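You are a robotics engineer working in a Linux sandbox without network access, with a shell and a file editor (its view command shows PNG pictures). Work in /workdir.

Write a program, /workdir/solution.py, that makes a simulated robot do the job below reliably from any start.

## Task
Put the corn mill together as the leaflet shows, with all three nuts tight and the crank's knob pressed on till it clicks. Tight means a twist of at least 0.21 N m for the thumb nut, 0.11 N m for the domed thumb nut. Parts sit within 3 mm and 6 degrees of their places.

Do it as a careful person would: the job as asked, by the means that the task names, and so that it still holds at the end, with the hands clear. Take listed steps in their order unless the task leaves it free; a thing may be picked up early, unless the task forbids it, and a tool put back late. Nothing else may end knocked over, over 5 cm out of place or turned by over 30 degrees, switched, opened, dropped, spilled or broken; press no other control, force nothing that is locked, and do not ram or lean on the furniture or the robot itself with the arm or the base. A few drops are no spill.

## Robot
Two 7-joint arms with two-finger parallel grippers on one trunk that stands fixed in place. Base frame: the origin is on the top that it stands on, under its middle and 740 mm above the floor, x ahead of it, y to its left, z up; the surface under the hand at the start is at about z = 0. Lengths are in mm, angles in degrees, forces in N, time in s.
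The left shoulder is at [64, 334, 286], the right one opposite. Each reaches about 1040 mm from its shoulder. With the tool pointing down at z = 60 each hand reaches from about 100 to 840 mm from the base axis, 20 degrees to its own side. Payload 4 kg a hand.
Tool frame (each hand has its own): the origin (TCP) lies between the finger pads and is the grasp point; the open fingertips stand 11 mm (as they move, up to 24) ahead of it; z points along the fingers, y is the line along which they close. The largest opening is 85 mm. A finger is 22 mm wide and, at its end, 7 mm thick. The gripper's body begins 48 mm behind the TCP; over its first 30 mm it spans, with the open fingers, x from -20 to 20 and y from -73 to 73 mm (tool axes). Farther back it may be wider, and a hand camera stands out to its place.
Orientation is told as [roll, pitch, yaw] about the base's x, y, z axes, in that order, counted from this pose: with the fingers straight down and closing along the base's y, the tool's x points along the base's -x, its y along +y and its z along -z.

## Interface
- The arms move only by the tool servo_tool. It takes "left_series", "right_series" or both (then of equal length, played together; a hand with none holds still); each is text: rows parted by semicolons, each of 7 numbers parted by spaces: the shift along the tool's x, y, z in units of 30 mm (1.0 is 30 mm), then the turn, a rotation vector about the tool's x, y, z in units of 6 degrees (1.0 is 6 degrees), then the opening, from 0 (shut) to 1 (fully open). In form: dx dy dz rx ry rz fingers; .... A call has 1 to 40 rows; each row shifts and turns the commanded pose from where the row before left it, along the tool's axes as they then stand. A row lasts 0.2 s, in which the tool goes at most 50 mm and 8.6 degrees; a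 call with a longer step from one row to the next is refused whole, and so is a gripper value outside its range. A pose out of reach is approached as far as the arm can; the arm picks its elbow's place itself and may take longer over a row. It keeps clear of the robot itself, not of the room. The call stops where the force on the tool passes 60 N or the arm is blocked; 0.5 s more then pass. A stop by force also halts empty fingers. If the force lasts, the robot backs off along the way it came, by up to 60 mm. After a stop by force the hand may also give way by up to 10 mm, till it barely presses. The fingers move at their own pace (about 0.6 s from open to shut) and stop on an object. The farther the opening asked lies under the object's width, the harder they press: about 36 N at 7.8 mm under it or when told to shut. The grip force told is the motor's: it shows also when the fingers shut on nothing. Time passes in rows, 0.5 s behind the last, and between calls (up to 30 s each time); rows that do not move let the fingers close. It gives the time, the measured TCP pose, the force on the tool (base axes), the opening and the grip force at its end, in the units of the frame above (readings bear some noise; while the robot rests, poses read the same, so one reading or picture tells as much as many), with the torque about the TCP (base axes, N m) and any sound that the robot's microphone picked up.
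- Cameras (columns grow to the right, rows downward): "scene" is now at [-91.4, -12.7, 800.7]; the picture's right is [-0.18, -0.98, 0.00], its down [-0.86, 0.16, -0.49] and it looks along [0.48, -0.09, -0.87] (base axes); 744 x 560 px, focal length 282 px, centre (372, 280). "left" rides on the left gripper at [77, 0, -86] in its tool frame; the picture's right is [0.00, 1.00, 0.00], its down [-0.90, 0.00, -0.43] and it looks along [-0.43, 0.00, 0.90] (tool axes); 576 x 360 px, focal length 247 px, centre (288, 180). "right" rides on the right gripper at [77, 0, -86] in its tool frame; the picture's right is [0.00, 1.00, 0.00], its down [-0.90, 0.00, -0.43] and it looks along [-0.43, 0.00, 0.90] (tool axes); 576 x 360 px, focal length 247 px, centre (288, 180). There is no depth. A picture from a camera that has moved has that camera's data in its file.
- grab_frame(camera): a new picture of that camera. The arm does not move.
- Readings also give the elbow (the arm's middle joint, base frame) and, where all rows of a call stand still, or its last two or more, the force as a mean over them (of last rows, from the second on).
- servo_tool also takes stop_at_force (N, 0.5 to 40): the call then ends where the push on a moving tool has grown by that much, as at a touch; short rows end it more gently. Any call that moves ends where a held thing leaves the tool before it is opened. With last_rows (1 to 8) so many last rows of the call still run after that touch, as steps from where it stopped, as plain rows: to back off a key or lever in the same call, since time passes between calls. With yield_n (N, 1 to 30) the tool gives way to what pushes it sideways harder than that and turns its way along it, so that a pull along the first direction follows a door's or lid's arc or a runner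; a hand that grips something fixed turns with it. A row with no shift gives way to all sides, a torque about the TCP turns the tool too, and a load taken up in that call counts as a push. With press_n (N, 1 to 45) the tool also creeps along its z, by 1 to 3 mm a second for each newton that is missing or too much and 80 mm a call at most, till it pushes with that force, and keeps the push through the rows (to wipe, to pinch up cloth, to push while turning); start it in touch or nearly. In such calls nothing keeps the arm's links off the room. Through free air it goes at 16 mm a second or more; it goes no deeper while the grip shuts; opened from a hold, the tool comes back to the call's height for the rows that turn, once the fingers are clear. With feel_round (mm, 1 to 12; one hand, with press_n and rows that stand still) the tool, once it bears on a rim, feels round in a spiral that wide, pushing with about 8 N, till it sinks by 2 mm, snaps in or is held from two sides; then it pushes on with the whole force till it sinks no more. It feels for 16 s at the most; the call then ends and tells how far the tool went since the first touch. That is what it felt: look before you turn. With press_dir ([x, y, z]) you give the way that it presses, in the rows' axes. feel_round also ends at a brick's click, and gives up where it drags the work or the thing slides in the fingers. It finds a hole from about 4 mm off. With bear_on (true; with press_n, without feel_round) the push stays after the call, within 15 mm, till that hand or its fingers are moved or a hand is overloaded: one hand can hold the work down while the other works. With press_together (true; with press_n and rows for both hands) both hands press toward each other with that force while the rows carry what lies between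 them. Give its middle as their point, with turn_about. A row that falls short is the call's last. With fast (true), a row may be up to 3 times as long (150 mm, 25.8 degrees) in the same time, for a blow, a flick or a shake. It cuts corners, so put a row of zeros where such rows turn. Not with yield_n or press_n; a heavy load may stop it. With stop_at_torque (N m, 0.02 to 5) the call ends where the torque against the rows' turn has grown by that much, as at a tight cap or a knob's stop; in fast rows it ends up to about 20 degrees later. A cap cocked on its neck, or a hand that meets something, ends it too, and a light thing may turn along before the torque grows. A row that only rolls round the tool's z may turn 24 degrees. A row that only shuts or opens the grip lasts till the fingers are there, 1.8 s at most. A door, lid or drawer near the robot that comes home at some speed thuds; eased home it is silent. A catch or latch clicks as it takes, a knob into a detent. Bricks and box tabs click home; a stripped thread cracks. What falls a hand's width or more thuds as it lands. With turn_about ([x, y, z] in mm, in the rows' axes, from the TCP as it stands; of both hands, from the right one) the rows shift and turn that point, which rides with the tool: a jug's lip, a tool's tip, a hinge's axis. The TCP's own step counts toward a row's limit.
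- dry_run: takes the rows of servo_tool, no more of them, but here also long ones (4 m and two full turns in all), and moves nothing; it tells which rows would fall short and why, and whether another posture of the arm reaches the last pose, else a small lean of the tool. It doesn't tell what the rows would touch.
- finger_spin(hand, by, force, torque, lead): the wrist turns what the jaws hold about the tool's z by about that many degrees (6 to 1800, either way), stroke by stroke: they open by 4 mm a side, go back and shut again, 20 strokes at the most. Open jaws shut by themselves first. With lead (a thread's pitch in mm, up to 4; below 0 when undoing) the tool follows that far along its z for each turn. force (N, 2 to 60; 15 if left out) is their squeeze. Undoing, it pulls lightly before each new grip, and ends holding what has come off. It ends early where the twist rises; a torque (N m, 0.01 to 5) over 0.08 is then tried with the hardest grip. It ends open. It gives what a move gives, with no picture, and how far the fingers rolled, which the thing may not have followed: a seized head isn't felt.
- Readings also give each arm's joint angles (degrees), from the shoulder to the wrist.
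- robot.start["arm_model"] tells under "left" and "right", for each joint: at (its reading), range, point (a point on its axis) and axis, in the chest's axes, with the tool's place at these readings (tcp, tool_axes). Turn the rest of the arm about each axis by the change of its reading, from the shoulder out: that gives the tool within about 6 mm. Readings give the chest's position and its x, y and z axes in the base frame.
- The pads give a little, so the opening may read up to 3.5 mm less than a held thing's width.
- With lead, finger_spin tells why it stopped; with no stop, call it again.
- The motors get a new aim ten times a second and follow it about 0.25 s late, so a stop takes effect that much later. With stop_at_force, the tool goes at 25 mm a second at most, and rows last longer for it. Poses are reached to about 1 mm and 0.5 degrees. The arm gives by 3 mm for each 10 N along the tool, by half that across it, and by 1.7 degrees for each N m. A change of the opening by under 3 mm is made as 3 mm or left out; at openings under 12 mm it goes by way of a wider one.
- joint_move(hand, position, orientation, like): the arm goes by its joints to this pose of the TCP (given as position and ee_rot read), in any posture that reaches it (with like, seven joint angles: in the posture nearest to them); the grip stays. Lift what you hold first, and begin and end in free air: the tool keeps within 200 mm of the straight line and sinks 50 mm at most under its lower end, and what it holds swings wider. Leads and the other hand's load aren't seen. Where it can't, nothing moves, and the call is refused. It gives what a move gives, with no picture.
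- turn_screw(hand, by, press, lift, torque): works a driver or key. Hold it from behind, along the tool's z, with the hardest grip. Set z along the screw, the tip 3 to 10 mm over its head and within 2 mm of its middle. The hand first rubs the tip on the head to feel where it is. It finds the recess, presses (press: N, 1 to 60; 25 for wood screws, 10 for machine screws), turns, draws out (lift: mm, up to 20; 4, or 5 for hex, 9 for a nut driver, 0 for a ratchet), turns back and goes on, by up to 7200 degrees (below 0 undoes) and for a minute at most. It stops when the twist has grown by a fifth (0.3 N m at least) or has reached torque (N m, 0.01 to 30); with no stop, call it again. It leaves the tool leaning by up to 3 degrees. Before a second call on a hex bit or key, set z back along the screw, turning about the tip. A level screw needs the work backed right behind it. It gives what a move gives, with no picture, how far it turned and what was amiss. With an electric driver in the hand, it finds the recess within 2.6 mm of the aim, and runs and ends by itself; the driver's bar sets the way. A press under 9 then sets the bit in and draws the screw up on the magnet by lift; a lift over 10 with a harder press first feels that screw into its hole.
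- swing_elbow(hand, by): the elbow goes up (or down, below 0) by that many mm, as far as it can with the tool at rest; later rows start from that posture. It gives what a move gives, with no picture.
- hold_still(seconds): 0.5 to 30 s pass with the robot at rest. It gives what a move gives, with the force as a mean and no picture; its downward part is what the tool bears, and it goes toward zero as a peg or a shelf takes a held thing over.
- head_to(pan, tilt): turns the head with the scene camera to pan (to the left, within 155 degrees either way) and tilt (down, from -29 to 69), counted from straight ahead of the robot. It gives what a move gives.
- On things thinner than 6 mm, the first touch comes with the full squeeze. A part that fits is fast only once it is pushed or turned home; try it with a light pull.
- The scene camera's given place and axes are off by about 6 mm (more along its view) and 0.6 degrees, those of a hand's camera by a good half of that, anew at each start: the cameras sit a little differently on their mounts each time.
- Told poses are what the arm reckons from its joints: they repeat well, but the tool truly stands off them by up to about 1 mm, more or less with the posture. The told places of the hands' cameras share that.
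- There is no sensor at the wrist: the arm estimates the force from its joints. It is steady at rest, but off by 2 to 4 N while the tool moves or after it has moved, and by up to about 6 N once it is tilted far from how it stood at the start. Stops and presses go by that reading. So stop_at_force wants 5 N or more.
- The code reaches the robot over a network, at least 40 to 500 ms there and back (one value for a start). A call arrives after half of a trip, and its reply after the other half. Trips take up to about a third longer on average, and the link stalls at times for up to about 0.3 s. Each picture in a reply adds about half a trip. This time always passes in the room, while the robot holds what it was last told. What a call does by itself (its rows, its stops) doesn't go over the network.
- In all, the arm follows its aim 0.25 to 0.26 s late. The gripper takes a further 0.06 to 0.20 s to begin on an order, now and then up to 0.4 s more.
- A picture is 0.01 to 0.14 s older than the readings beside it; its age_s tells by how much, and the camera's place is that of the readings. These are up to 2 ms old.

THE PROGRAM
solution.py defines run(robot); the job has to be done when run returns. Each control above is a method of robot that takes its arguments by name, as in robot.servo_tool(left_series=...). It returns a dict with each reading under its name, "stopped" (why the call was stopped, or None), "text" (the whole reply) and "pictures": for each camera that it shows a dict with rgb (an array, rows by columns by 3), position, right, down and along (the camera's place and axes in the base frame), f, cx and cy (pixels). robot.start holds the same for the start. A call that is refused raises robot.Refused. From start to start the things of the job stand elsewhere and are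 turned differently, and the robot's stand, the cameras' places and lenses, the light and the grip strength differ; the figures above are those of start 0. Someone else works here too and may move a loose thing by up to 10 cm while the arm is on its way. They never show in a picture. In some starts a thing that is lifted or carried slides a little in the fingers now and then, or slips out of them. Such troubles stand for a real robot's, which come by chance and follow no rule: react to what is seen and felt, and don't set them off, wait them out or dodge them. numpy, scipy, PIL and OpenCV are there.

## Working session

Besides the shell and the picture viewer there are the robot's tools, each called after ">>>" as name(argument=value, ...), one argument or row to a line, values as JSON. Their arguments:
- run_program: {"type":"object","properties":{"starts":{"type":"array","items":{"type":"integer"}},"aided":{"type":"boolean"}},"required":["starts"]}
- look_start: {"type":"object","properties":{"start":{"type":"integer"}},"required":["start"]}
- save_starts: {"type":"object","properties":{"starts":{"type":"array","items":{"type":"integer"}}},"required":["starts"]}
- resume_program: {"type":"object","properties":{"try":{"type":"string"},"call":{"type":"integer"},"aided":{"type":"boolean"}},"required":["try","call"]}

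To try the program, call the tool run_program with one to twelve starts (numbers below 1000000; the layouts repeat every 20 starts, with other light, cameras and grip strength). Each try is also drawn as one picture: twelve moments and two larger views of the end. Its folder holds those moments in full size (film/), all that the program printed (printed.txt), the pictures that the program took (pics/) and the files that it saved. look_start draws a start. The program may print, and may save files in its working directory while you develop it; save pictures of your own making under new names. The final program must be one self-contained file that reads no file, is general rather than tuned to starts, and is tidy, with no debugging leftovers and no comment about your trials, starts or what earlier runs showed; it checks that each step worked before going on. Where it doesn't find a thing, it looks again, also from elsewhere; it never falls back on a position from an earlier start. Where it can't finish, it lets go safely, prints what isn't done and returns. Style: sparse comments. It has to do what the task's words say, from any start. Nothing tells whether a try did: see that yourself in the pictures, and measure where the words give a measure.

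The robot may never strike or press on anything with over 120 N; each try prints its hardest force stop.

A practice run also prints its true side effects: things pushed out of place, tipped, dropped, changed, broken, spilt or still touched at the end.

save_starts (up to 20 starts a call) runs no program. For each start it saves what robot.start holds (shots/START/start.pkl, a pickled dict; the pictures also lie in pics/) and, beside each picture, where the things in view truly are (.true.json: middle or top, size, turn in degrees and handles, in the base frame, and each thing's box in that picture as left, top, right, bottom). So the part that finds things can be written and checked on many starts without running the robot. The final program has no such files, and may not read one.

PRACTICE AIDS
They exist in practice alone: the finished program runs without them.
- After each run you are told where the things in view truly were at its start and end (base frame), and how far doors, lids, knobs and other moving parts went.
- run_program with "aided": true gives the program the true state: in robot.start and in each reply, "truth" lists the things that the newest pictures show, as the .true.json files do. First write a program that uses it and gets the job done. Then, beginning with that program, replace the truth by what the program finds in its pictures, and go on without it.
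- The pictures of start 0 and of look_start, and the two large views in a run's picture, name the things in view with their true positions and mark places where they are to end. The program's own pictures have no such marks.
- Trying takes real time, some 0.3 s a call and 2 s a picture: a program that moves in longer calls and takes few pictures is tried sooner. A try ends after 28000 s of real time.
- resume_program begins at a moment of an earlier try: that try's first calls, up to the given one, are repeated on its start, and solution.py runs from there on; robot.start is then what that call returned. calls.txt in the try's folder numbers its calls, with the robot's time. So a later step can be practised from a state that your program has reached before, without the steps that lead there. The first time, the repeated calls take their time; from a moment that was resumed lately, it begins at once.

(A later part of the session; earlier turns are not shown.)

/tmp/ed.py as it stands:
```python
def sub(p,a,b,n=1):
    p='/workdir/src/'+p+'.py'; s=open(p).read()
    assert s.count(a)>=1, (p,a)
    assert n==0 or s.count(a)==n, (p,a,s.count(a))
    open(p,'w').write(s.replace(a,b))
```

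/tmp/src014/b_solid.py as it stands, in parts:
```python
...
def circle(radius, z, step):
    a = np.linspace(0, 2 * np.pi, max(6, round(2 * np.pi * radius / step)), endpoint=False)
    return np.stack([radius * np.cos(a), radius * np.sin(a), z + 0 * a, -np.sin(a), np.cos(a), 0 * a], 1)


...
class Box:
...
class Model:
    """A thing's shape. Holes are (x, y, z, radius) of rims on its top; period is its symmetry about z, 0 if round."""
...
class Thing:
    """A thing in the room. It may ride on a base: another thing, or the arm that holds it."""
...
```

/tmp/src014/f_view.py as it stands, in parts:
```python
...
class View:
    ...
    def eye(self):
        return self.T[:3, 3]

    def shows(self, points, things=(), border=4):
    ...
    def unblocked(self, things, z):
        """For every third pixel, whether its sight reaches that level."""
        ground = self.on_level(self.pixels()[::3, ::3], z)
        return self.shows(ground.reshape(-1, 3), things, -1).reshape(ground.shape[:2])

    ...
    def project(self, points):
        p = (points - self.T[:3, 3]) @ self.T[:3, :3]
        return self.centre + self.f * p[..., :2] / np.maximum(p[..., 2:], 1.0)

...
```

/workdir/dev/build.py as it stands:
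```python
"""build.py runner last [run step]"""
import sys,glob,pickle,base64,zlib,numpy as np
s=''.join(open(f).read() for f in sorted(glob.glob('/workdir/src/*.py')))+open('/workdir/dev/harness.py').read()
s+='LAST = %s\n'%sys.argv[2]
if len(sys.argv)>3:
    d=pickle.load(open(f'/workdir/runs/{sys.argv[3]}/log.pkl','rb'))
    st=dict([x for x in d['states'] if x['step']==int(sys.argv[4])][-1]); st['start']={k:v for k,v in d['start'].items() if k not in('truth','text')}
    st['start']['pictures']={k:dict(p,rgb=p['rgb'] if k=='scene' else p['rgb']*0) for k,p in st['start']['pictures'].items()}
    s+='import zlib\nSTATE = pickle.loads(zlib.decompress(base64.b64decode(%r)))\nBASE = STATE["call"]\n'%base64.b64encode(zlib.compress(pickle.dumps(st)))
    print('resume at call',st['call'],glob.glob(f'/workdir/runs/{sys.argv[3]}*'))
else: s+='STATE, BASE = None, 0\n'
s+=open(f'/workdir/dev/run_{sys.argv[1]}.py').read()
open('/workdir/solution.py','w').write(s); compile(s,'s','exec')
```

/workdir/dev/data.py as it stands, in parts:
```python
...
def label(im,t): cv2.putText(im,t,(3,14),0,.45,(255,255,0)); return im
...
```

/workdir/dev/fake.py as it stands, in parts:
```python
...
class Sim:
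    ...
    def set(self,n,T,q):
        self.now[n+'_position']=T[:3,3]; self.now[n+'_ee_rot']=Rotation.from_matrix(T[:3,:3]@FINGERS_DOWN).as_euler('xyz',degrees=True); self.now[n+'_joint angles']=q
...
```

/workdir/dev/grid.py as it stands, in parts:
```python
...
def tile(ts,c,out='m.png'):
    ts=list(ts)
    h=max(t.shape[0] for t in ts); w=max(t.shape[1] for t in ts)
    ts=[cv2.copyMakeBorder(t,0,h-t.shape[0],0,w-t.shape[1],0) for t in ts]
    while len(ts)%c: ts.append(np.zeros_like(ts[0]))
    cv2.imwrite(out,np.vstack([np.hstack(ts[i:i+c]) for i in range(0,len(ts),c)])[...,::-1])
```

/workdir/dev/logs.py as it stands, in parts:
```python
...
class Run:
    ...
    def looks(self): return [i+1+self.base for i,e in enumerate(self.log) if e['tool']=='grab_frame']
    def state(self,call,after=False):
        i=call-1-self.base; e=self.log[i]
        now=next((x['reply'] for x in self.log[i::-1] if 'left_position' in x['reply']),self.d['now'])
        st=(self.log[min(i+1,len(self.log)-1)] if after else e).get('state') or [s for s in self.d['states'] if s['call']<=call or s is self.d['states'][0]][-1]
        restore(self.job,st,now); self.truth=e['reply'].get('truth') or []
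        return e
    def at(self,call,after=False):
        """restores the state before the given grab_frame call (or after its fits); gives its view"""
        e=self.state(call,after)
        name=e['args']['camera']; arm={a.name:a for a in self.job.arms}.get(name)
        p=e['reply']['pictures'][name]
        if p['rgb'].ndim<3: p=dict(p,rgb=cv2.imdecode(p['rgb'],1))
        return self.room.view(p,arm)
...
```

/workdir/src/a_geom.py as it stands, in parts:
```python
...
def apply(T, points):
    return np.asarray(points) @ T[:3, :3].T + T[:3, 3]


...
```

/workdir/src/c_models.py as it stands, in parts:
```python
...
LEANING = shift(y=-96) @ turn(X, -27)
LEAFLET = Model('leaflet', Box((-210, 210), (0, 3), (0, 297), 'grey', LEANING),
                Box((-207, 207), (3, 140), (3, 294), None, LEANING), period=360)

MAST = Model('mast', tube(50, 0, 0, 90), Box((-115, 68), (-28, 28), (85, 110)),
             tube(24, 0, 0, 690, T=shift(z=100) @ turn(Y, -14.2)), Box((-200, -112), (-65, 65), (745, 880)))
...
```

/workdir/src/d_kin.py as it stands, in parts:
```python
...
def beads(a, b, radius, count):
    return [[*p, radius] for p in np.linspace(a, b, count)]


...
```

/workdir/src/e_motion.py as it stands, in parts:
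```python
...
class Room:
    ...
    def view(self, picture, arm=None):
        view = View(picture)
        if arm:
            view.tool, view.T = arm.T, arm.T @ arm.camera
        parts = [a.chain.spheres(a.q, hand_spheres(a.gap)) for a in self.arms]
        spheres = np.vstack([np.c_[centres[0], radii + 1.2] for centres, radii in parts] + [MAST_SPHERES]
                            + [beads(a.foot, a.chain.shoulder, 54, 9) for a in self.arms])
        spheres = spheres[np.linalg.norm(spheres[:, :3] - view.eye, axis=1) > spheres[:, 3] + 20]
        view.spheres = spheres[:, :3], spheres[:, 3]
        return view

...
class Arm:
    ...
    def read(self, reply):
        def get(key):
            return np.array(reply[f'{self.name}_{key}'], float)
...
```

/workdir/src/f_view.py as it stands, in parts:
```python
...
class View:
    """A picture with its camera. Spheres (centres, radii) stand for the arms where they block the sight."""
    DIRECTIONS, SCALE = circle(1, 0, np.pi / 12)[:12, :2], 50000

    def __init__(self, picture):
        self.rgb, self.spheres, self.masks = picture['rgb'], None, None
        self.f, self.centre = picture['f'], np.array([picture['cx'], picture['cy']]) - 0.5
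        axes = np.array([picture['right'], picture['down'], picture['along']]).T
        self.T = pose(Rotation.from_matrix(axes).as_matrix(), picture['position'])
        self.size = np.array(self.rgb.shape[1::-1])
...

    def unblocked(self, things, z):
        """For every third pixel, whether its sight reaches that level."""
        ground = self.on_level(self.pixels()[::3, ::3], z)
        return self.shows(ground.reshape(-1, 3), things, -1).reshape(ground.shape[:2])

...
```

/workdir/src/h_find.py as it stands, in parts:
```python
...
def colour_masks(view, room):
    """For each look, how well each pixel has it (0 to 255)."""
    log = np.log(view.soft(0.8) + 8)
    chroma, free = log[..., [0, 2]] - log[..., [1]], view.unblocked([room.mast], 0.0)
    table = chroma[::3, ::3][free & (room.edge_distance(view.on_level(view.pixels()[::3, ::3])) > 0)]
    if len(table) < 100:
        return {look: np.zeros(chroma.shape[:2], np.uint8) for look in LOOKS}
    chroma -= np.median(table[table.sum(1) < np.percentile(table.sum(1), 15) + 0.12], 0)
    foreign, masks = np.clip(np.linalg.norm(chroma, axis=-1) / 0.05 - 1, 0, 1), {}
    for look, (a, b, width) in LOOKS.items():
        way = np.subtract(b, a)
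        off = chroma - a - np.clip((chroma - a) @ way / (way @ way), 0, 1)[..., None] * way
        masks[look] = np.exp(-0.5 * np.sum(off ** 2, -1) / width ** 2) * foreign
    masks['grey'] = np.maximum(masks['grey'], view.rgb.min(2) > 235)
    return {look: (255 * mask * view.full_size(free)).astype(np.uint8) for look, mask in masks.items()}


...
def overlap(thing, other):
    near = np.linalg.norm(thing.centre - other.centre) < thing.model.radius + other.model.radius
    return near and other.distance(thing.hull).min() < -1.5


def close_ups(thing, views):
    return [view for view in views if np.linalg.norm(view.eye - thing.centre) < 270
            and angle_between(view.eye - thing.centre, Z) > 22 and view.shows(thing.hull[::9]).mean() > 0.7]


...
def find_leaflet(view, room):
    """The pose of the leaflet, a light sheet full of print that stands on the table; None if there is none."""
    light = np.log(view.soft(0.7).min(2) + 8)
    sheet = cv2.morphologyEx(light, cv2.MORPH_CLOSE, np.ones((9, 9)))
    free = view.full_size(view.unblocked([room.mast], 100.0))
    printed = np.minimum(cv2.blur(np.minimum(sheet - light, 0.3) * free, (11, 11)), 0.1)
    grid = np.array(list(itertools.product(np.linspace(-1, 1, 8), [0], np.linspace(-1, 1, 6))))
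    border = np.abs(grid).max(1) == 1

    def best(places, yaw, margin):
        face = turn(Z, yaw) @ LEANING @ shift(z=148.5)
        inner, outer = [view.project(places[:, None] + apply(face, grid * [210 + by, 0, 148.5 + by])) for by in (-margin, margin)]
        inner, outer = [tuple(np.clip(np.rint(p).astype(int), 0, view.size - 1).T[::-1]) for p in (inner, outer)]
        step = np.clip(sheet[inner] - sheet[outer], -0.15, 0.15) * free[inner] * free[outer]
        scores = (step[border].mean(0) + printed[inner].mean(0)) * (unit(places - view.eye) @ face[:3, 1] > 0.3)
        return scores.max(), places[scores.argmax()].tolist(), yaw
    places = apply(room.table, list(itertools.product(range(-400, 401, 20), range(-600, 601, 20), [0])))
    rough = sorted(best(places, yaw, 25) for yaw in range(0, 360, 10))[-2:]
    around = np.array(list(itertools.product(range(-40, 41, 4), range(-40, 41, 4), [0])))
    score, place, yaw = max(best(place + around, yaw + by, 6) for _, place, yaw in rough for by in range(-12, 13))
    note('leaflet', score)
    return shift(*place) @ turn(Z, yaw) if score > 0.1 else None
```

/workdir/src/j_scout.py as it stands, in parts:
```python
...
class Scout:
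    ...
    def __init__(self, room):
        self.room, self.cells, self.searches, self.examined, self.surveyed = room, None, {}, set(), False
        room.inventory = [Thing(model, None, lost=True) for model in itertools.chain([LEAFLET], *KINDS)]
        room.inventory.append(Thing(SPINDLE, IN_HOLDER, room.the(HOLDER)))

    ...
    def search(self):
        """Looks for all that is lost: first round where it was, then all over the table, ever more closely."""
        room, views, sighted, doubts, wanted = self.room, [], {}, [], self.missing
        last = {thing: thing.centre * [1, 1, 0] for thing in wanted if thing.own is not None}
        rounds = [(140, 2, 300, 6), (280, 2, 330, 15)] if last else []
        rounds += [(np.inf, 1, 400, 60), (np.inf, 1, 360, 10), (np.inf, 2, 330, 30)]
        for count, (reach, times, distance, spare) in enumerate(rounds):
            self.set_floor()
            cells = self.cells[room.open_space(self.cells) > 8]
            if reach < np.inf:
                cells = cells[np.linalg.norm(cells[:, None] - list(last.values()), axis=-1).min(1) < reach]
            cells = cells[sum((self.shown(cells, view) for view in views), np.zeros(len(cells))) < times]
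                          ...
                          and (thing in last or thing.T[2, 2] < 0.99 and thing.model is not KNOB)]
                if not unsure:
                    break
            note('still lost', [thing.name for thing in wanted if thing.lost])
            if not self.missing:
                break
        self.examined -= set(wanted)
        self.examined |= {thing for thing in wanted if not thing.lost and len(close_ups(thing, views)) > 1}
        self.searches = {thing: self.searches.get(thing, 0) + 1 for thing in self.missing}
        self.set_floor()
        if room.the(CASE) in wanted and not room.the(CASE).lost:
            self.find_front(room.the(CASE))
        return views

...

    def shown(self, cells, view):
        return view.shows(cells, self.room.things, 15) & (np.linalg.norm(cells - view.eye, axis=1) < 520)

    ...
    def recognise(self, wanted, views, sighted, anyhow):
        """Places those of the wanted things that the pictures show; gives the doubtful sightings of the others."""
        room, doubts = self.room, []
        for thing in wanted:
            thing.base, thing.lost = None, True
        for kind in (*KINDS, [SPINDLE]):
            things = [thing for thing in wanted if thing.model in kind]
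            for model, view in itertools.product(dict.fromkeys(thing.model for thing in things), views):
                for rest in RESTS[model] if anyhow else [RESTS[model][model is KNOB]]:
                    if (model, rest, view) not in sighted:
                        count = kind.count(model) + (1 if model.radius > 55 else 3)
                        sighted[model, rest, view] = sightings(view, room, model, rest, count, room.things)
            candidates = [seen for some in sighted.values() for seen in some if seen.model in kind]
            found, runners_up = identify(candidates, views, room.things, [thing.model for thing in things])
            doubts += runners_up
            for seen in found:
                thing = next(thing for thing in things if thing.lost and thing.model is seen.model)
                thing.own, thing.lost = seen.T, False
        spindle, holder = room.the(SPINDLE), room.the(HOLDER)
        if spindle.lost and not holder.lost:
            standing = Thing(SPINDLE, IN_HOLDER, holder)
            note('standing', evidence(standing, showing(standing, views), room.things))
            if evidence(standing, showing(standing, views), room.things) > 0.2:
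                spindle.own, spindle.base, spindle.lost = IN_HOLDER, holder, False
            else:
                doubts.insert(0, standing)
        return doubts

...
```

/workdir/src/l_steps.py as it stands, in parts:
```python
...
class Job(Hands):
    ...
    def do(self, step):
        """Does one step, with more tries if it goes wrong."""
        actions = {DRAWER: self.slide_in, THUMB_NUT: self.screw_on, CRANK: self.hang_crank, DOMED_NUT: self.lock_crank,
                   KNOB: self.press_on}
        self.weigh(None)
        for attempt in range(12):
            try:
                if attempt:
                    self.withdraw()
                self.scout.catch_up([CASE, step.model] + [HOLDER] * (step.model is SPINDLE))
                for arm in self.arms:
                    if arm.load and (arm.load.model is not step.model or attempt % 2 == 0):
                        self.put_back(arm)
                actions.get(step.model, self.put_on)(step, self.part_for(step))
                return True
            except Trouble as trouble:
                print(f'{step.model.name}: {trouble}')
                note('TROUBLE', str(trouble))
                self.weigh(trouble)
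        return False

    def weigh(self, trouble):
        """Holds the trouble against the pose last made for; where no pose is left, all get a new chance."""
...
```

```bash
cd /workdir && export OMP_NUM_THREADS=1 OPENBLAS_NUM_THREADS=1; python - <<'E'
exec(open('/tmp/ed.py').read())
sub('e_motion','''        spheres = np.vstack([np.c_[centres[0], radii + 1.2] for centres, radii in parts] + [MAST_SPHERES]
                            + [beads(a.foot, a.chain.shoulder, 54, 9) for a in self.arms])
''','''        spheres = np.vstack([np.c_[centres[0], radii + 1.2] for centres, radii in parts]
                            + [beads(a.foot, a.chain.shoulder, 54, 9) for a in self.arms]
                            + [beads((0, 0, 10), (0, 0, 60), 54, 3), beads((-100, 0, 97), (55, 0, 97), 32, 7),
                               beads((0, 0, 100), (-169, 0, 769), 27, 28)])
''')
sub('e_motion','''self.table, self.inventory, self.arms, self.mast, self.sounds = None, [], [], Thing(MAST, np.eye(4)), \'\'''','''self.table, self.inventory, self.arms, self.sounds = None, [], [], \'\'''')
sub('h_find','view.unblocked([room.mast], 0.0)','view.unblocked(0.0)')
sub('h_find','view.unblocked([room.mast], 100.0)','view.unblocked(100.0)')
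sub('f_view','def unblocked(self, things, z):','def unblocked(self, z):')
sub('f_view','ground.reshape(-1, 3), things, -1)','ground.reshape(-1, 3), (), -1)')
sub('f_view','stand for the arms where','stand for the robot where')
sub('j_scout','''        self.room, self.cells, self.searches, self.examined, self.surveyed = room, None, {}, set(), False
''','''        self.room, self.cells, self.searches, self.examined, self.surveyed = room, None, {}, set(), False
        self.suspects = []  # sightings that led nowhere; the next search takes only close-ups for them
''')
sub('j_scout','''room, views, sighted, doubts, wanted = self.room, [], {}, [], self.missing
''','''room, views, sighted, doubts, wanted = self.room, [], {}, self.suspects, self.missing
''')
sub('j_scout','''        self.searches = {thing: self.searches.get(thing, 0) + 1 for thing in self.missing}
''','''        self.searches, self.suspects = {thing: self.searches.get(thing, 0) + 1 for thing in self.missing}, []
''')
sub('j_scout','''            candidates = [seen for some in sighted.values() for seen in some if seen.model in kind]
''','''            candidates = [seen for some in sighted.values() for seen in some if seen.model in kind
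                          and (len(close_ups(seen, views)) > 1 or not any(overlap(seen, other) for other in self.suspects))]
''')
sub('j_scout','''    def shown(self, cells, view):''','''    def distrust(self, model):
        for thing in self.room.loose:
            if thing.model is model:
                self.suspects.append(Thing(model, thing.T))
                thing.lost = True

    def shown(self, cells, view):''')
sub('l_steps','''                self.weigh(trouble)
        return False''','''                self.weigh(trouble)
                if isinstance(trouble, NoPlan):
                    self.scout.distrust(step.model)
        return False''')
E
cat dev/fake.py; ls shots | wc -l; cat dev/t_leaf2.py | head -30
```

```text
"""A kinematic stand-in for the robot, to catch plain errors before a real try."""
exec(open('/workdir/dev/data.py').read())
class Sim:
    class Refused(Exception): pass
    def __init__(self,s):
        self.start,self.truth=shot(s); self.now={k:v for k,v in self.start.items() if k!='pictures'}; self.t=0
        self.chain={n:Chain(self.start['arm_model'][n],np.array(self.start['chest position'])) for n in('left','right')}
    def T(self,n): return pose(Rotation.from_euler('xyz',self.now[n+'_ee_rot'],degrees=True).as_matrix()@FINGERS_DOWN,self.now[n+'_position'])
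    def set(self,n,T,q):
        self.now[n+'_position']=T[:3,3]; self.now[n+'_ee_rot']=Rotation.from_matrix(T[:3,:3]@FINGERS_DOWN).as_euler('xyz',degrees=True); self.now[n+'_joint angles']=q
    def reply(self): return dict(self.now,stopped=None,text='')
    def joint_move(self,hand,position,orientation,like):
        self.set(hand,pose(Rotation.from_euler('xyz',orientation,degrees=True).as_matrix()@FINGERS_DOWN,position),like); return self.reply()
    def hold_still(self,seconds): return self.reply()
    def servo_tool(self,**k):
        for n in('left','right'):
            for row in k.get(n+'_series','').split(';'):
                if row:
                    v=np.array(row.split(),float); T=self.T(n)@shift(*v[:3]*30)@turn(v[3:6],6)
                    self.set(n,T,self.chain[n].refine(T,self.now[n+'_joint angles'])); self.now[n+'_finger_gap']=v[6]*FULL_GAP
        return self.reply()
    def grab_frame(self,camera): return dict(pictures=self.start['pictures'])
20
exec(open('dev/t_plan.py').read().split("if __name__")[0])
ims=[]
for s in (0,2,5,7,9,17):
    room,arms=truth_room(s); st,tr=shot(s); view=room.view(st['pictures']['scene'])
    light = cv2.blur(view.rgb.min(2), (5, 5)); ground = view.on_level(view.pixels())
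    light = light / np.median(light[room.edge_distance(ground) > 0])
    t=room.all(LEAFLET)[0]
    a=view.rgb.astype('u1').copy()
    for p in Outline(view,t).pixels(): cv2.circle(a,tuple(np.rint(p).astype(int).tolist()),0,(0,255,255),-1)
    b=cv2.applyColorMap(np.clip(light*100,0,255).astype('u1'),cv2.COLORMAP_JET)[...,::-1]
    ims.append(np.vstack([a[90:400,130:620],b[90:400,130:620]]))
cv2.imwrite('m.png',np.vstack([np.hstack(ims[:3]),np.hstack(ims[3:])])[...,::-1])
```

```bash
cd /workdir && export OMP_NUM_THREADS=1 OPENBLAS_NUM_THREADS=1; python - <<'E'
exec(open('/tmp/ed.py').read())
sub('j_scout','''                          and (len(close_ups(seen, views)) > 1 or not any(overlap(seen, other) for other in self.suspects))]
''','''                          and (all(np.linalg.norm(seen.centre - other.centre) > 30 for other in self.suspects)
                               or len(close_ups(seen, views)) > 1)]
''')
E
cat > /tmp/t1.py <<'E'
exec(open('/workdir/dev/slides.py').read().split("if __name__")[0])
def note(*a): print('   ',*[round(float(x),2) if isinstance(x,(float,np.floating)) else x for x in a])
import re
for name in sorted(glob.glob('/workdir/runs/017_*')+glob.glob('/workdir/runs/016_*')):
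    R=Run(os.path.basename(name)); txt=open(name+'/notes.txt').read()
    m=re.search(r'\[(\d+) \d+s\] leaflet (.*)',txt); c=int(m[1]); v=R.at(c); t0=time.time()
    T=find_leaflet(v,R.room); R.state(c,True); old=R.thing('leaflet').own
    print(name[-11:],m[2],None if T is None else (T-old)[:2,3].round(),round(time.time()-t0,1))
E
python /tmp/t1.py | paste - - | cut -c1-100
cat > /tmp/t2.py <<'E'
exec(open('/workdir/dev/slides.py').read().split("if __name__")[0])
def note(*a): print(*[round(float(x),2) if isinstance(x,(float,np.floating)) else x for x in a])
R=Run('017_start41'); calls=[c for c in R.looks() if 11<c<=33]; views=[R.at(c) for c in calls]; R.state(calls[0]); sc=R.job.scout
it=iter([views]+[[]]*9); sc.sweep=lambda *a: next(it); sc.look_closely=lambda *a: None; sc.find_front=lambda *a:None
t0=time.time(); sc.search(); print(time.time()-t0)
E
python /tmp/t2.py | cut -c1-150
```

```text
    leaflet 0.23	/016_start1 0.23 [0. 0.] 0.9
    leaflet 0.21	016_start10 0.21 [0. 0.] 0.8
    leaflet 0.22	016_start11 0.22 [0. 0.] 0.8
    leaflet 0.22	016_start12 0.22 [0. 0.] 0.8
    leaflet 0.22	016_start16 0.22 [0. 0.] 0.9
    leaflet 0.22	016_start17 0.22 [0. 0.] 0.9
    leaflet 0.22	016_start19 0.22 [0. 0.] 0.9
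    leaflet 0.22	/016_start3 0.22 [0. 0.] 0.9
    leaflet 0.22	/016_start4 0.22 [0. 0.] 0.8
    leaflet 0.23	/016_start6 0.23 [0. 0.] 0.9
    leaflet 0.22	017_start40 0.22 [0. 0.] 0.8
    leaflet 0.22	017_start41 0.22 [0. 0.] 0.8
    leaflet 0.22	017_start42 0.22 [0. 0.] 0.8
    leaflet 0.22	017_start43 0.22 [0. 0.] 0.8
    leaflet 0.23	017_start44 0.23 [0. 0.] 0.8
    leaflet 0.23	017_start45 0.23 [0. 0.] 0.8
    leaflet 0.23	017_start46 0.23 [0. 0.] 0.8
    leaflet 0.22	017_start47 0.22 [0. 0.] 0.8
    leaflet 0.18	017_start48 0.18 [0. 0.] 0.8
    leaflet 0.22	017_start49 0.22 [0. 0.] 0.9
found case 0.53 [333.95 -94.97  88.25] 1.0 [(0.52, 'case', 0, 1.0), (0.17, 'case', 11, 1.0)]
found drawer 0.57 [242.51 115.64  21.8 ] 1.0 [(0.4, 'drawer', 8, 1.0), (0.4, 'drawer', 21, 1.0)]
found hopper 0.43 [401.46  97.44  28.15] 1.0 []
found spindle holder 0.66 [256.76 287.3   13.95] 1.0 [(0.46, 'spindle holder', 839, 1.0), (0.35, 'spindle holder', 861, 1.0)]
found bridge 0.71 [ 505.21 -389.3     6.05] 1.0 []
found crank 0.56 [ 469.33 -566.83   16.  ] 1.0 [(0.5, 'crank', 0, 1.0), (0.09, 'crank', 557, 1.0)]
found knob 0.51 [ 169.66 -274.39   15.27] 0.12 [(0.5, 'knob', 0, 0.1), (0.38, 'knob', 494, 0.1)]
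found cone burr 0.72 [567.94 242.3   16.15] 1.0 [(0.62, 'sleeve', 255, 1.0), (0.62, 'sleeve', 255, 1.0)]
found sleeve 0.62 [315.39 216.73  38.25] 1.0 [(0.62, 'sleeve', 0, 1.0), (0.61, 'sleeve', 188, 1.0)]
found sleeve 0.61 [501.41 187.45  38.25] 1.0 [(0.58, 'ring burr', 331, 1.0), (0.58, 'ring burr', 331, 1.0)]
found ring burr 0.58 [285.46 436.86  13.05] 1.0 [(0.58, 'ring burr', 0, 1.0)]
found setting ring 0.71 [ 379.06 -480.33    7.85] 1.0 [(0.71, 'thumb nut', 537, 1.0), (0.7, 'thumb nut', 537, 1.0)]
found thumb nut 0.71 [171.59  15.44   7.4 ] 1.0 [(0.7, 'thumb nut', 0, 1.0), (0.7, 'thumb nut', 0, 1.0)]
found bush 0.69 [ 305.84 -356.81   11.85] 1.0 [(0.65, 'thumb nut', 284, 1.0), (0.65, 'thumb nut', 284, 1.0)]
found thumb nut 0.65 [ 145.11 -122.11    7.4 ] 1.0 [(0.65, 'thumb nut', 0, 1.0), (0.65, 'thumb nut', 0, 1.0)]
found domed nut 0.48 [ 177.64 -532.16    9.55] 1.0 [(0.05, 'domed nut', 779, 1.0), (0.03, 'domed nut', 426, 1.0)]
still lost []
31.917489767074585
```

```bash
cd /workdir && export OMP_NUM_THREADS=1 OPENBLAS_NUM_THREADS=1; cat > /tmp/t1.py <<'E'
exec(open('/workdir/dev/slides.py').read().split("if __name__")[0])
ims=[]
for n in (41,40,47,44,45):
    R=Run('017_start%d'%n); best=[]
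    for c in R.looks()[3:]:
        v=R.at(c); lf=R.thing('leaflet')
        if lf.lost: continue
        P=apply(lf.T,[[-200,100,0],[200,100,0],[-200,20,0],[200,20,0]]); sh=v.shows(P,[Thing(Model('x',LEAFLET.solids[0]),lf.T)])
        if sh.any(): best.append((sh.sum()-np.linalg.norm(v.eye-P[sh][0])/1000,c))
    for _,c in sorted(best)[-1:]:
        v=R.at(c); im=(255*(v.rgb/255)**.7).astype('u1'); lf=R.thing('leaflet')
        for x in (-210,210):
            for y in range(-100,161,20):
                p=v.project(apply(lf.T,[[x,y,0]]))[0]; cv2.circle(im,tuple(np.rint(p).astype(int).tolist()),2,(255,0,0) if y%100==0 else (0,255,255),-1)
        ims.append(label(im,'%d %d'%(n,c)))
tile(ims,2)
E
python /tmp/t1.py
```

```text
(no output)
```

View /workdir/m.png

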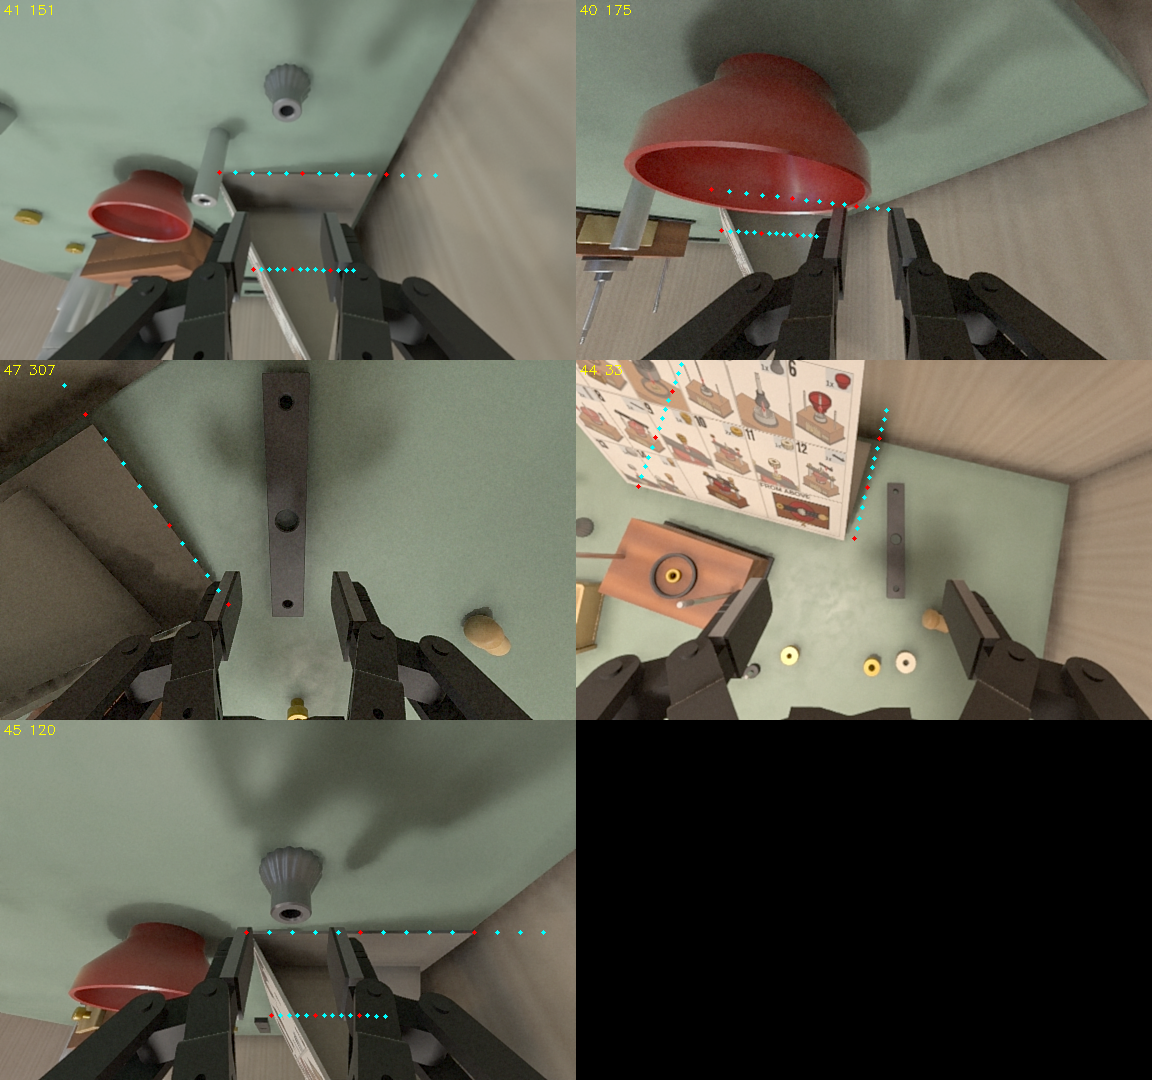

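```bash
cd /workdir && export OMP_NUM_THREADS=1 OPENBLAS_NUM_THREADS=1; python - <<'E'
exec(open('/tmp/ed.py').read())
sub('c_models','''                Box((-207, 207), (3, 140), (3, 294), None, LEANING), period=360)''','''                Box((-207, 207), (3, 140), (3, 294), None, LEANING), Box((-204, 204), (-90, 92), (-4, 3)), period=360)''')
E
python /tmp/t2.py | cut -c1-150 | grep "holder\|knob"; python dev/build.py dev "range(15)" 017_start47 9
```

```text
found spindle holder 0.66 [256.76 287.3   13.95] 1.0 [(0.46, 'spindle holder', 839, 1.0), (0.35, 'spindle holder', 861, 1.0)]
found knob 0.51 [ 169.66 -274.39   15.27] 0.12 [(0.5, 'knob', 0, 0.1), (0.38, 'knob', 494, 0.1)]
resume at call 352 ['/workdir/runs/017_start47']
```

```bash
cd /workdir && export OMP_NUM_THREADS=1 OPENBLAS_NUM_THREADS=1; python - <<'E'
exec(open('/tmp/ed.py').read())
sub('c_models','''Box((-204, 204), (-90, 92), (-4, 3))''','''Box((-204, 204), (-90, 100), (-4, 7))''')
E
python /tmp/t2.py | cut -c1-150 | grep "holder\|knob"; python dev/build.py dev "range(15)" 017_start47 9
```

```text
found spindle holder 0.66 [256.76 287.3   13.95] 1.0 [(0.46, 'spindle holder', 839, 1.0), (0.35, 'spindle holder', 861, 1.0)]
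found knob 0.51 [ 169.66 -274.39   15.27] 0.12 [(0.5, 'knob', 0, 0.1), (0.36, 'knob', 323, 0.1)]
resume at call 352 ['/workdir/runs/017_start47']
```

>>> resume_program(
  try="017_start47",
  call=352,
  aided=true,
)

```text
start 47: the program ran to its end; ended at 2067 s after 358 calls; force stops 0; side effects: none; picture: runs/018_start47/film.png
truly, at the start (base frame, mm): corn mill case middle [336.0, -59.0, 88.0], turned -44.0 degrees; meal drawer middle [-33.0, -201.0, 22.0], turned -9.0 degrees; ring burr middle [-142.0, 36.0, 13.0], turned 66.0 degrees; spindle middle [8.0, 160.0, 84.0], turned -73.0 degrees; cone burr middle [-62.0, 263.0, 16.0], turned -156.0 degrees; hopper middle [144.0, 17.0, 29.0], turned -40.0 degrees; bridge middle [662.0, -175.0, 6.0], turned 19.0 degrees; brass bush middle [417.0, -272.0, 12.0], turned -115.0 degrees; setting ring middle [395.0, -507.0, 8.0], turned -22.0 degrees; crank middle [168.0, -148.0, 16.0], turned 95.0 degrees; sleeve middle [185.0, 170.0, 38.0], turned -36.0 degrees; sleeve middle [113.0, 252.0, 38.0], turned -10.0 degrees; thumb nut middle [226.0, -367.0, 8.0], turned -131.0 degrees; thumb nut middle [348.0, -330.0, 8.0], turned 173.0 degrees; domed thumb nut middle [500.0, -360.0, 10.0], turned -81.0 degrees; crank knob middle [609.0, -415.0, 15.0], turned -113.0 degrees
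truly, at the end (base frame, mm): corn mill case middle [336.0, -59.0, 88.0], turned -44.0 degrees; meal drawer middle [321.0, -75.0, 34.0], turned -44.0 degrees; ring burr middle [337.0, -60.0, 87.0], turned -23.0 degrees; spindle middle [337.0, -59.0, 137.0], turned 132.0 degrees; cone burr middle [337.0, -59.0, 100.0], turned -161.0 degrees; hopper middle [337.0, -59.0, 121.0], turned -39.0 degrees; bridge middle [337.0, -59.0, 156.0], turned -44.0 degrees; brass bush middle [337.0, -59.0, 162.0], turned -81.0 degrees; setting ring middle [338.0, -59.0, 183.0], turned 149.0 degrees; crank middle [365.0, -89.0, 204.0], turned -48.0 degrees; sleeve middle [398.0, -121.0, 112.0], turned -80.0 degrees; sleeve middle [274.0, 2.0, 112.0], turned -114.0 degrees; thumb nut middle [273.0, 2.0, 170.0], turned -144.0 degrees; thumb nut middle [399.0, -121.0, 170.0], turned -126.0 degrees; domed thumb nut middle [338.0, -59.0, 213.0], turned -164.0 degrees; crank knob middle [393.0, -120.0, 220.0], turned -92.0 degrees
crank: the crank slipped out of the fingers
end
```

```bash
cd /workdir; grep -n "spin\|top \|leant\|=== " runs/018_start47/notes.txt | grep -v ">> finger_spin fingers rolled: [0-9.]* | strokes: 1$" | cut -c1-200
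```

```text
1:[353 952s] === step 9
15:[372 990s]    >> finger_spin fingers rolled: 118.0 | strokes: 2
16:[372 990s] spin 7.09 [-0.3  -1.5   5.81] 44.8 [ 0.4  0.4 -0.6] [ 0.21  0.1  -0.17] [ 43.  20.  16. 106.  -6.  56. -82.]
17:[375 1006s]    >> finger_spin fingers rolled: 163.0 | strokes: 2
18:[375 1006s] spin 6.52 [-0.5  -1.    5.81] 44.8 [ 0.3 -0.9 -0.6] [ 0.34  0.23 -0.18] [ 38.  19.   9. 105.  -4.  56. -76.]
19:[378 1021s]    >> finger_spin fingers rolled: 164.0 | strokes: 2
20:[378 1021s] spin 5.95 [ 0.   -1.5   6.21] 44.4 [-0.1 -0.4 -0.5] [ 0.39  0.09 -0.1 ] [ 37.  19.   7. 105.  -3.  56. -74.]
21:[381 1037s]    >> finger_spin fingers rolled: 164.0 | strokes: 2
22:[381 1037s] spin 5.39 [-0.5  -0.7   6.11] 44.8 [-1.1 -0.3  0.4] [ 0.3   0.09 -0.07] [ 37.  19.   7. 105.  -3.  56. -74.]
23:[384 1053s]    >> finger_spin fingers rolled: 164.0 | strokes: 2
24:[384 1053s] spin 4.82 [-0.1  -1.2   4.81] 44.4 [-1.3 -0.2  0. ] [ 0.27 -0.13 -0.08] [ 36.  20.   6. 105.  -2.  55. -74.]
25:[387 1068s]    >> finger_spin fingers rolled: 164.0 | strokes: 2
26:[387 1068s] spin 4.25 [-0.2  -1.6   4.11] 44.8 [0.3 0.  1.8] [ 0.33  0.28 -0.17] [ 36.  19.   6. 106.  -2.  55. -73.]
27:[390 1084s]    >> finger_spin fingers rolled: 163.0 | strokes: 2
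28:[390 1084s] spin 3.68 [-0.7  -0.8   4.51] 44.4 [ 0.1  0.3 -0.6] [ 0.28  0.15 -0.11] [ 35.  19.   5. 106.  -2.  55. -74.]
29:[393 1100s]    >> finger_spin fingers rolled: 163.0 | strokes: 2
30:[393 1100s] spin 3.11 [-0.3  -1.1   3.21] 44.8 [-1.3  0.   1.6] [ 0.01 -0.04 -0.05] [ 35.  20.   5. 106.  -2.  55. -74.]
31:[396 1115s]    >> finger_spin fingers rolled: 164.0 | strokes: 2
32:[396 1115s] spin 2.55 [-0.6  -0.8   2.91] 44.8 [ 0.3 -0.3  1.4] [ 0.28  0.17 -0.17] [ 35.  20.   5. 105.  -2.  55. -73.]
33:[399 1131s]    >> finger_spin fingers rolled: 163.0 | strokes: 2
34:[399 1131s] spin 1.98 [-0.3  -1.4   2.51] 44.8 [ 1.1 -0.4  0.9] [ 0.27  0.36 -0.15] [ 35.  20.   4. 106.  -2.  55. -72.]
35:[402 1146s]    >> finger_spin fingers rolled: 163.0 | strokes: 2
36:[402 1146s] spin 1.41 [-0.6  -1.    1.51] 44.8 [-1.1  0.6  0.1] [ 0.16  0.02 -0.16] [ 35.  20.   4. 106.  -2.  55. -73.]
37:[405 1162s]    >> finger_spin fingers rolled: 163.0 | strokes: 2
38:[405 1162s] spin 0.85 [-0.5  -1.3   1.51] 44.4 [-0.1 -1.9  0.7] [ 0.54  0.14 -0.14] [ 35.  20.   4. 106.  -2.  54. -73.]
39:[408 1178s]    >> finger_spin fingers rolled: 163.0 | strokes: 2
40:[408 1178s] spin 0.28 [-0.5  -1.2   0.71] 44.8 [-0.1  0.   0.5] [ 0.24  0.08 -0.2 ] [ 35.  20.   4. 106.  -2.  54. -73.]
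41:[411 1200s]    >> finger_spin fingers rolled: 98.0 | strokes: 3 | stopped: the twist at the wrist rose to the torque asked for
42:[411 1200s] spin 0 [-0.8  -0.7   0.31] 44.4 [0.7 0.1 0.5] [ 0.19  0.13 -0.11] [ 16.  22. -21. 105.   9.  56.  28.]
43:[417 1209s] top thumb nut [ 0.17 -0.04  0.88] [-1.5 -1.2  4.7]
44:[419 1212s] === step 10
58:[439 1263s]    >> finger_spin fingers rolled: 147.0 | strokes: 2
59:[439 1263s] spin 6.99 [ 1.   -0.7   4.61] 44.8 [0.5 2.  0.1] [-0.3   0.03  0.17] [ 29.  24. -38. 106.  17.  57.  73.]
60:[442 1278s]    >> finger_spin fingers rolled: 163.0 | strokes: 2
61:[442 1278s] spin 6.42 [1.2  0.4  6.71] 44.8 [ 0.9 -0.6 -0.9] [0.22 0.08 0.03] [ 26.  24. -42. 105.  19.  58.  72.]
62:[445 1294s]    >> finger_spin fingers rolled: 163.0 | strokes: 2
63:[445 1294s] spin 5.86 [1.5  0.5  5.81] 44.4 [-0.9 -0.8 -0.8] [ 0.06 -0.17  0.01] [ 25.  25. -43. 105.  20.  58.  72.]
64:[448 1310s]    >> finger_spin fingers rolled: 163.0 | strokes: 2
65:[448 1310s] spin 5.29 [0.8  0.1  5.41] 44.8 [-0.7  1.6  1.4] [-0.07 -0.1   0.09] [ 25.  25. -43. 106.  20.  57.  72.]
66:[451 1326s]    >> finger_spin fingers rolled: 162.0 | strokes: 2
67:[451 1326s] spin 4.73 [1.4  0.3  5.31] 44.4 [-3.3  0.8 -0.1] [ 0.08 -0.51  0.08] [ 25.  24. -43. 106.  20.  57.  73.]
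68:[454 1341s]    >> finger_spin fingers rolled: 163.0 | strokes: 2
69:[454 1341s] spin 4.16 [0.9  0.1  4.31] 44.8 [-0.1 -1.  -0.5] [ 0.23 -0.09  0.07] [ 25.  25. -43. 106.  20.  57.  72.]
70:[457 1356s]    >> finger_spin fingers rolled: 162.0 | strokes: 2
71:[457 1356s] spin 3.6 [1.5  0.3  3.61] 44.4 [-0.3 -0.7 -1.9] [ 0.   -0.06 -0.06] [ 25.  25. -44. 106.  20.  57.  72.]
72:[460 1372s]    >> finger_spin fingers rolled: 162.0 | strokes: 2
73:[460 1372s] spin 3.04 [0.8  0.1  3.31] 44.8 [ 0.6  0.  -0.5] [0.12 0.07 0.08] [ 25.  25. -44. 106.  20.  58.  72.]
74:[463 1388s]    >> finger_spin fingers rolled: 162.0 | strokes: 2
75:[463 1388s] spin 2.48 [1.8  0.5  2.81] 44.8 [ 0.1  2.8 -1. ] [-0.29  0.05  0.14] [ 25.  25. -44. 106.  20.  57.  72.]
76:[466 1403s]    >> finger_spin fingers rolled: 161.0 | strokes: 2
77:[466 1403s] spin 1.92 [1.3  0.2  1.61] 44.4 [0.5 1.1 0.9] [-0.02 -0.03  0.03] [ 25.  25. -44. 106.  20.  57.  72.]
78:[469 1419s]    >> finger_spin fingers rolled: 162.0 | strokes: 2
79:[469 1419s] spin 1.35 [1.6  0.6  1.61] 44.8 [ 2.2 -0.6  0.5] [0.11 0.23 0.16] [ 25.  25. -44. 106.  20.  57.  72.]
80:[472 1435s]    >> finger_spin fingers rolled: 162.0 | strokes: 2
81:[472 1435s] spin 0.79 [1.4  0.4  0.51] 44.4 [ 0.  -0.3 -0.6] [ 0.18 -0.1   0.22] [ 25.  25. -44. 106.  20.  57.  72.]
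82:[475 1450s]    >> finger_spin fingers rolled: 162.0 | strokes: 2
83:[475 1450s] spin 0.23 [0.8  0.4  0.91] 44.4 [0.6 1.8 0. ] [-0.18  0.08  0.03] [ 25.  25. -44. 106.  21.  57.  72.]
84:[478 1473s]    >> finger_spin fingers rolled: 98.0 | strokes: 3 | stopped: the twist at the wrist rose to the torque asked for
85:[478 1473s] spin 0 [ 1.1  -0.2  -0.09] 45.2 [-0.2 -0.8  0. ] [ 0.2  -0.08  0.  ] [ 44.  20. -17. 107.   7.  54. -25.]
86:[484 1482s] top thumb nut [-0.26 -0.04  0.68] [-0.7  1.8  5.4]
87:[486 1485s] === step 11
103:[508 1525s] === step 12
131:[551 1619s] === step 13
158:[598 1720s] spin 5.89 [-0.7   0.2   2.29] 37.2 [ 1.3 -1.1  0. ] [ 0.28  0.06 -0.03] [ 44.  28. -17.  86.   9.  68.  97.]
159:[601 1736s]    >> finger_spin fingers rolled: 162.0 | strokes: 2
160:[601 1736s] spin 5.44 [-0.2   0.2   5.69] 37.6 [-1.4  0.9  1.3] [ 0.12 -0.25  0.04] [ 38.  29. -26.  86.  13.  69.  68.]
161:[604 1752s]    >> finger_spin fingers rolled: 164.0 | strokes: 2
162:[604 1752s] spin 4.98 [-0.4  -0.5   4.39] 38.0 [ 0.6  0.4 -0.7] [0.06 0.01 0.02] [ 33.  31. -35.  85.  18.  70.  70.]
163:[607 1768s]    >> finger_spin fingers rolled: 163.0 | strokes: 2
164:[607 1768s] spin 4.53 [-0.3  -0.6   4.59] 37.6 [ 0.6 -0.7 -0.2] [ 0.25 -0.04  0.02] [ 31.  32. -38.  85.  20.  70.  71.]
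165:[610 1783s]    >> finger_spin fingers rolled: 163.0 | strokes: 2
166:[610 1783s] spin 4.08 [ 0.1  -0.8   4.19] 37.6 [-0.8  0.1 -2.6] [ 0.13 -0.13  0.05] [ 31.  32. -38.  85.  20.  70.  72.]
167:[613 1799s]    >> finger_spin fingers rolled: 162.0 | strokes: 2
168:[613 1799s] spin 3.63 [ 0.2  -0.4   4.09] 38.0 [ 1.  -0.9 -0.6] [0.3  0.06 0.15] [ 31.  32. -39.  85.  20.  71.  72.]
169:[616 1815s]    >> finger_spin fingers rolled: 162.0 | strokes: 2
170:[616 1815s] spin 3.18 [-0.3   0.6   2.99] 37.6 [-0.4 -0.7 -1.5] [ 0.1  -0.14  0.06] [ 30.  32. -39.  85.  21.  70.  72.]
171:[619 1830s]    >> finger_spin fingers rolled: 163.0 | strokes: 2
172:[619 1830s] spin 2.73 [ 0.5  -0.3   2.89] 37.6 [0.3 0.2 0.4] [0.02 0.   0.11] [ 30.  32. -39.  85.  20.  70.  73.]
173:[622 1846s]    >> finger_spin fingers rolled: 162.0 | strokes: 2
174:[622 1846s] spin 2.27 [ 0.1  -0.2   2.19] 37.6 [-1.2 -0.1  0.8] [ 0.19 -0.13  0.12] [ 30.  32. -39.  85.  20.  70.  72.]
175:[625 1862s]    >> finger_spin fingers rolled: 162.0 | strokes: 2
176:[625 1862s] spin 1.82 [-0.9   0.3   2.09] 37.2 [-1.2  0.2  1.6] [-0.01 -0.14  0.13] [ 30.  32. -39.  86.  21.  70.  72.]
177:[628 1878s]    >> finger_spin fingers rolled: 162.0 | strokes: 2
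178:[628 1878s] spin 1.38 [0.3  0.   1.39] 38.0 [0.4 2.5 1.9] [-0.26  0.06  0.08] [ 30.  32. -39.  86.  21.  70.  72.]
179:[631 1893s]    >> finger_spin fingers rolled: 162.0 | strokes: 2
180:[631 1893s] spin 0.93 [-0.1   0.    0.59] 37.6 [-1.7  0.7 -2.5] [ 0.13 -0.31  0.02] [ 30.  32. -39.  85.  21.  70.  72.]
181:[634 1910s]    >> finger_spin fingers rolled: 162.0 | strokes: 2
182:[634 1910s] spin 0.48 [ 0.7  -0.4   0.69] 37.6 [-0.7  0.2  0.5] [ 0.05 -0.15  0.02] [ 30.  32. -39.  86.  21.  70.  72.]
183:[637 1925s]    >> finger_spin fingers rolled: 162.0 | strokes: 2
184:[637 1925s] spin 0.03 [-0.5   0.9   0.09] 38.0 [-1.3  0.8 -2.1] [-0.12 -0.31 -0.01] [ 30.  32. -39.  86.  21.  70.  72.]
185:[640 1944s]    >> finger_spin fingers rolled: 18.0 | strokes: 2 | stopped: the twist at the wrist rose to the torque asked for
186:[640 1944s] spin 0 [ 0.2   0.2  -0.01] 36.4 [ 0.5 -1.3 -1.5] [0.26 0.1  0.06] [ 49.  27.  -7.  86.   3.  67. -45.]
187:[646 1954s] top domed nut [-0.02 -0.78  0.28] [-1.   1.8  4.2]
188:[652 1965s] === step 14
212:[703 2054s] top knob [ 0.25 -0.13 -1.  ] [ 0.7 -0.5  4.8]
216:[707 2063s] === end
```

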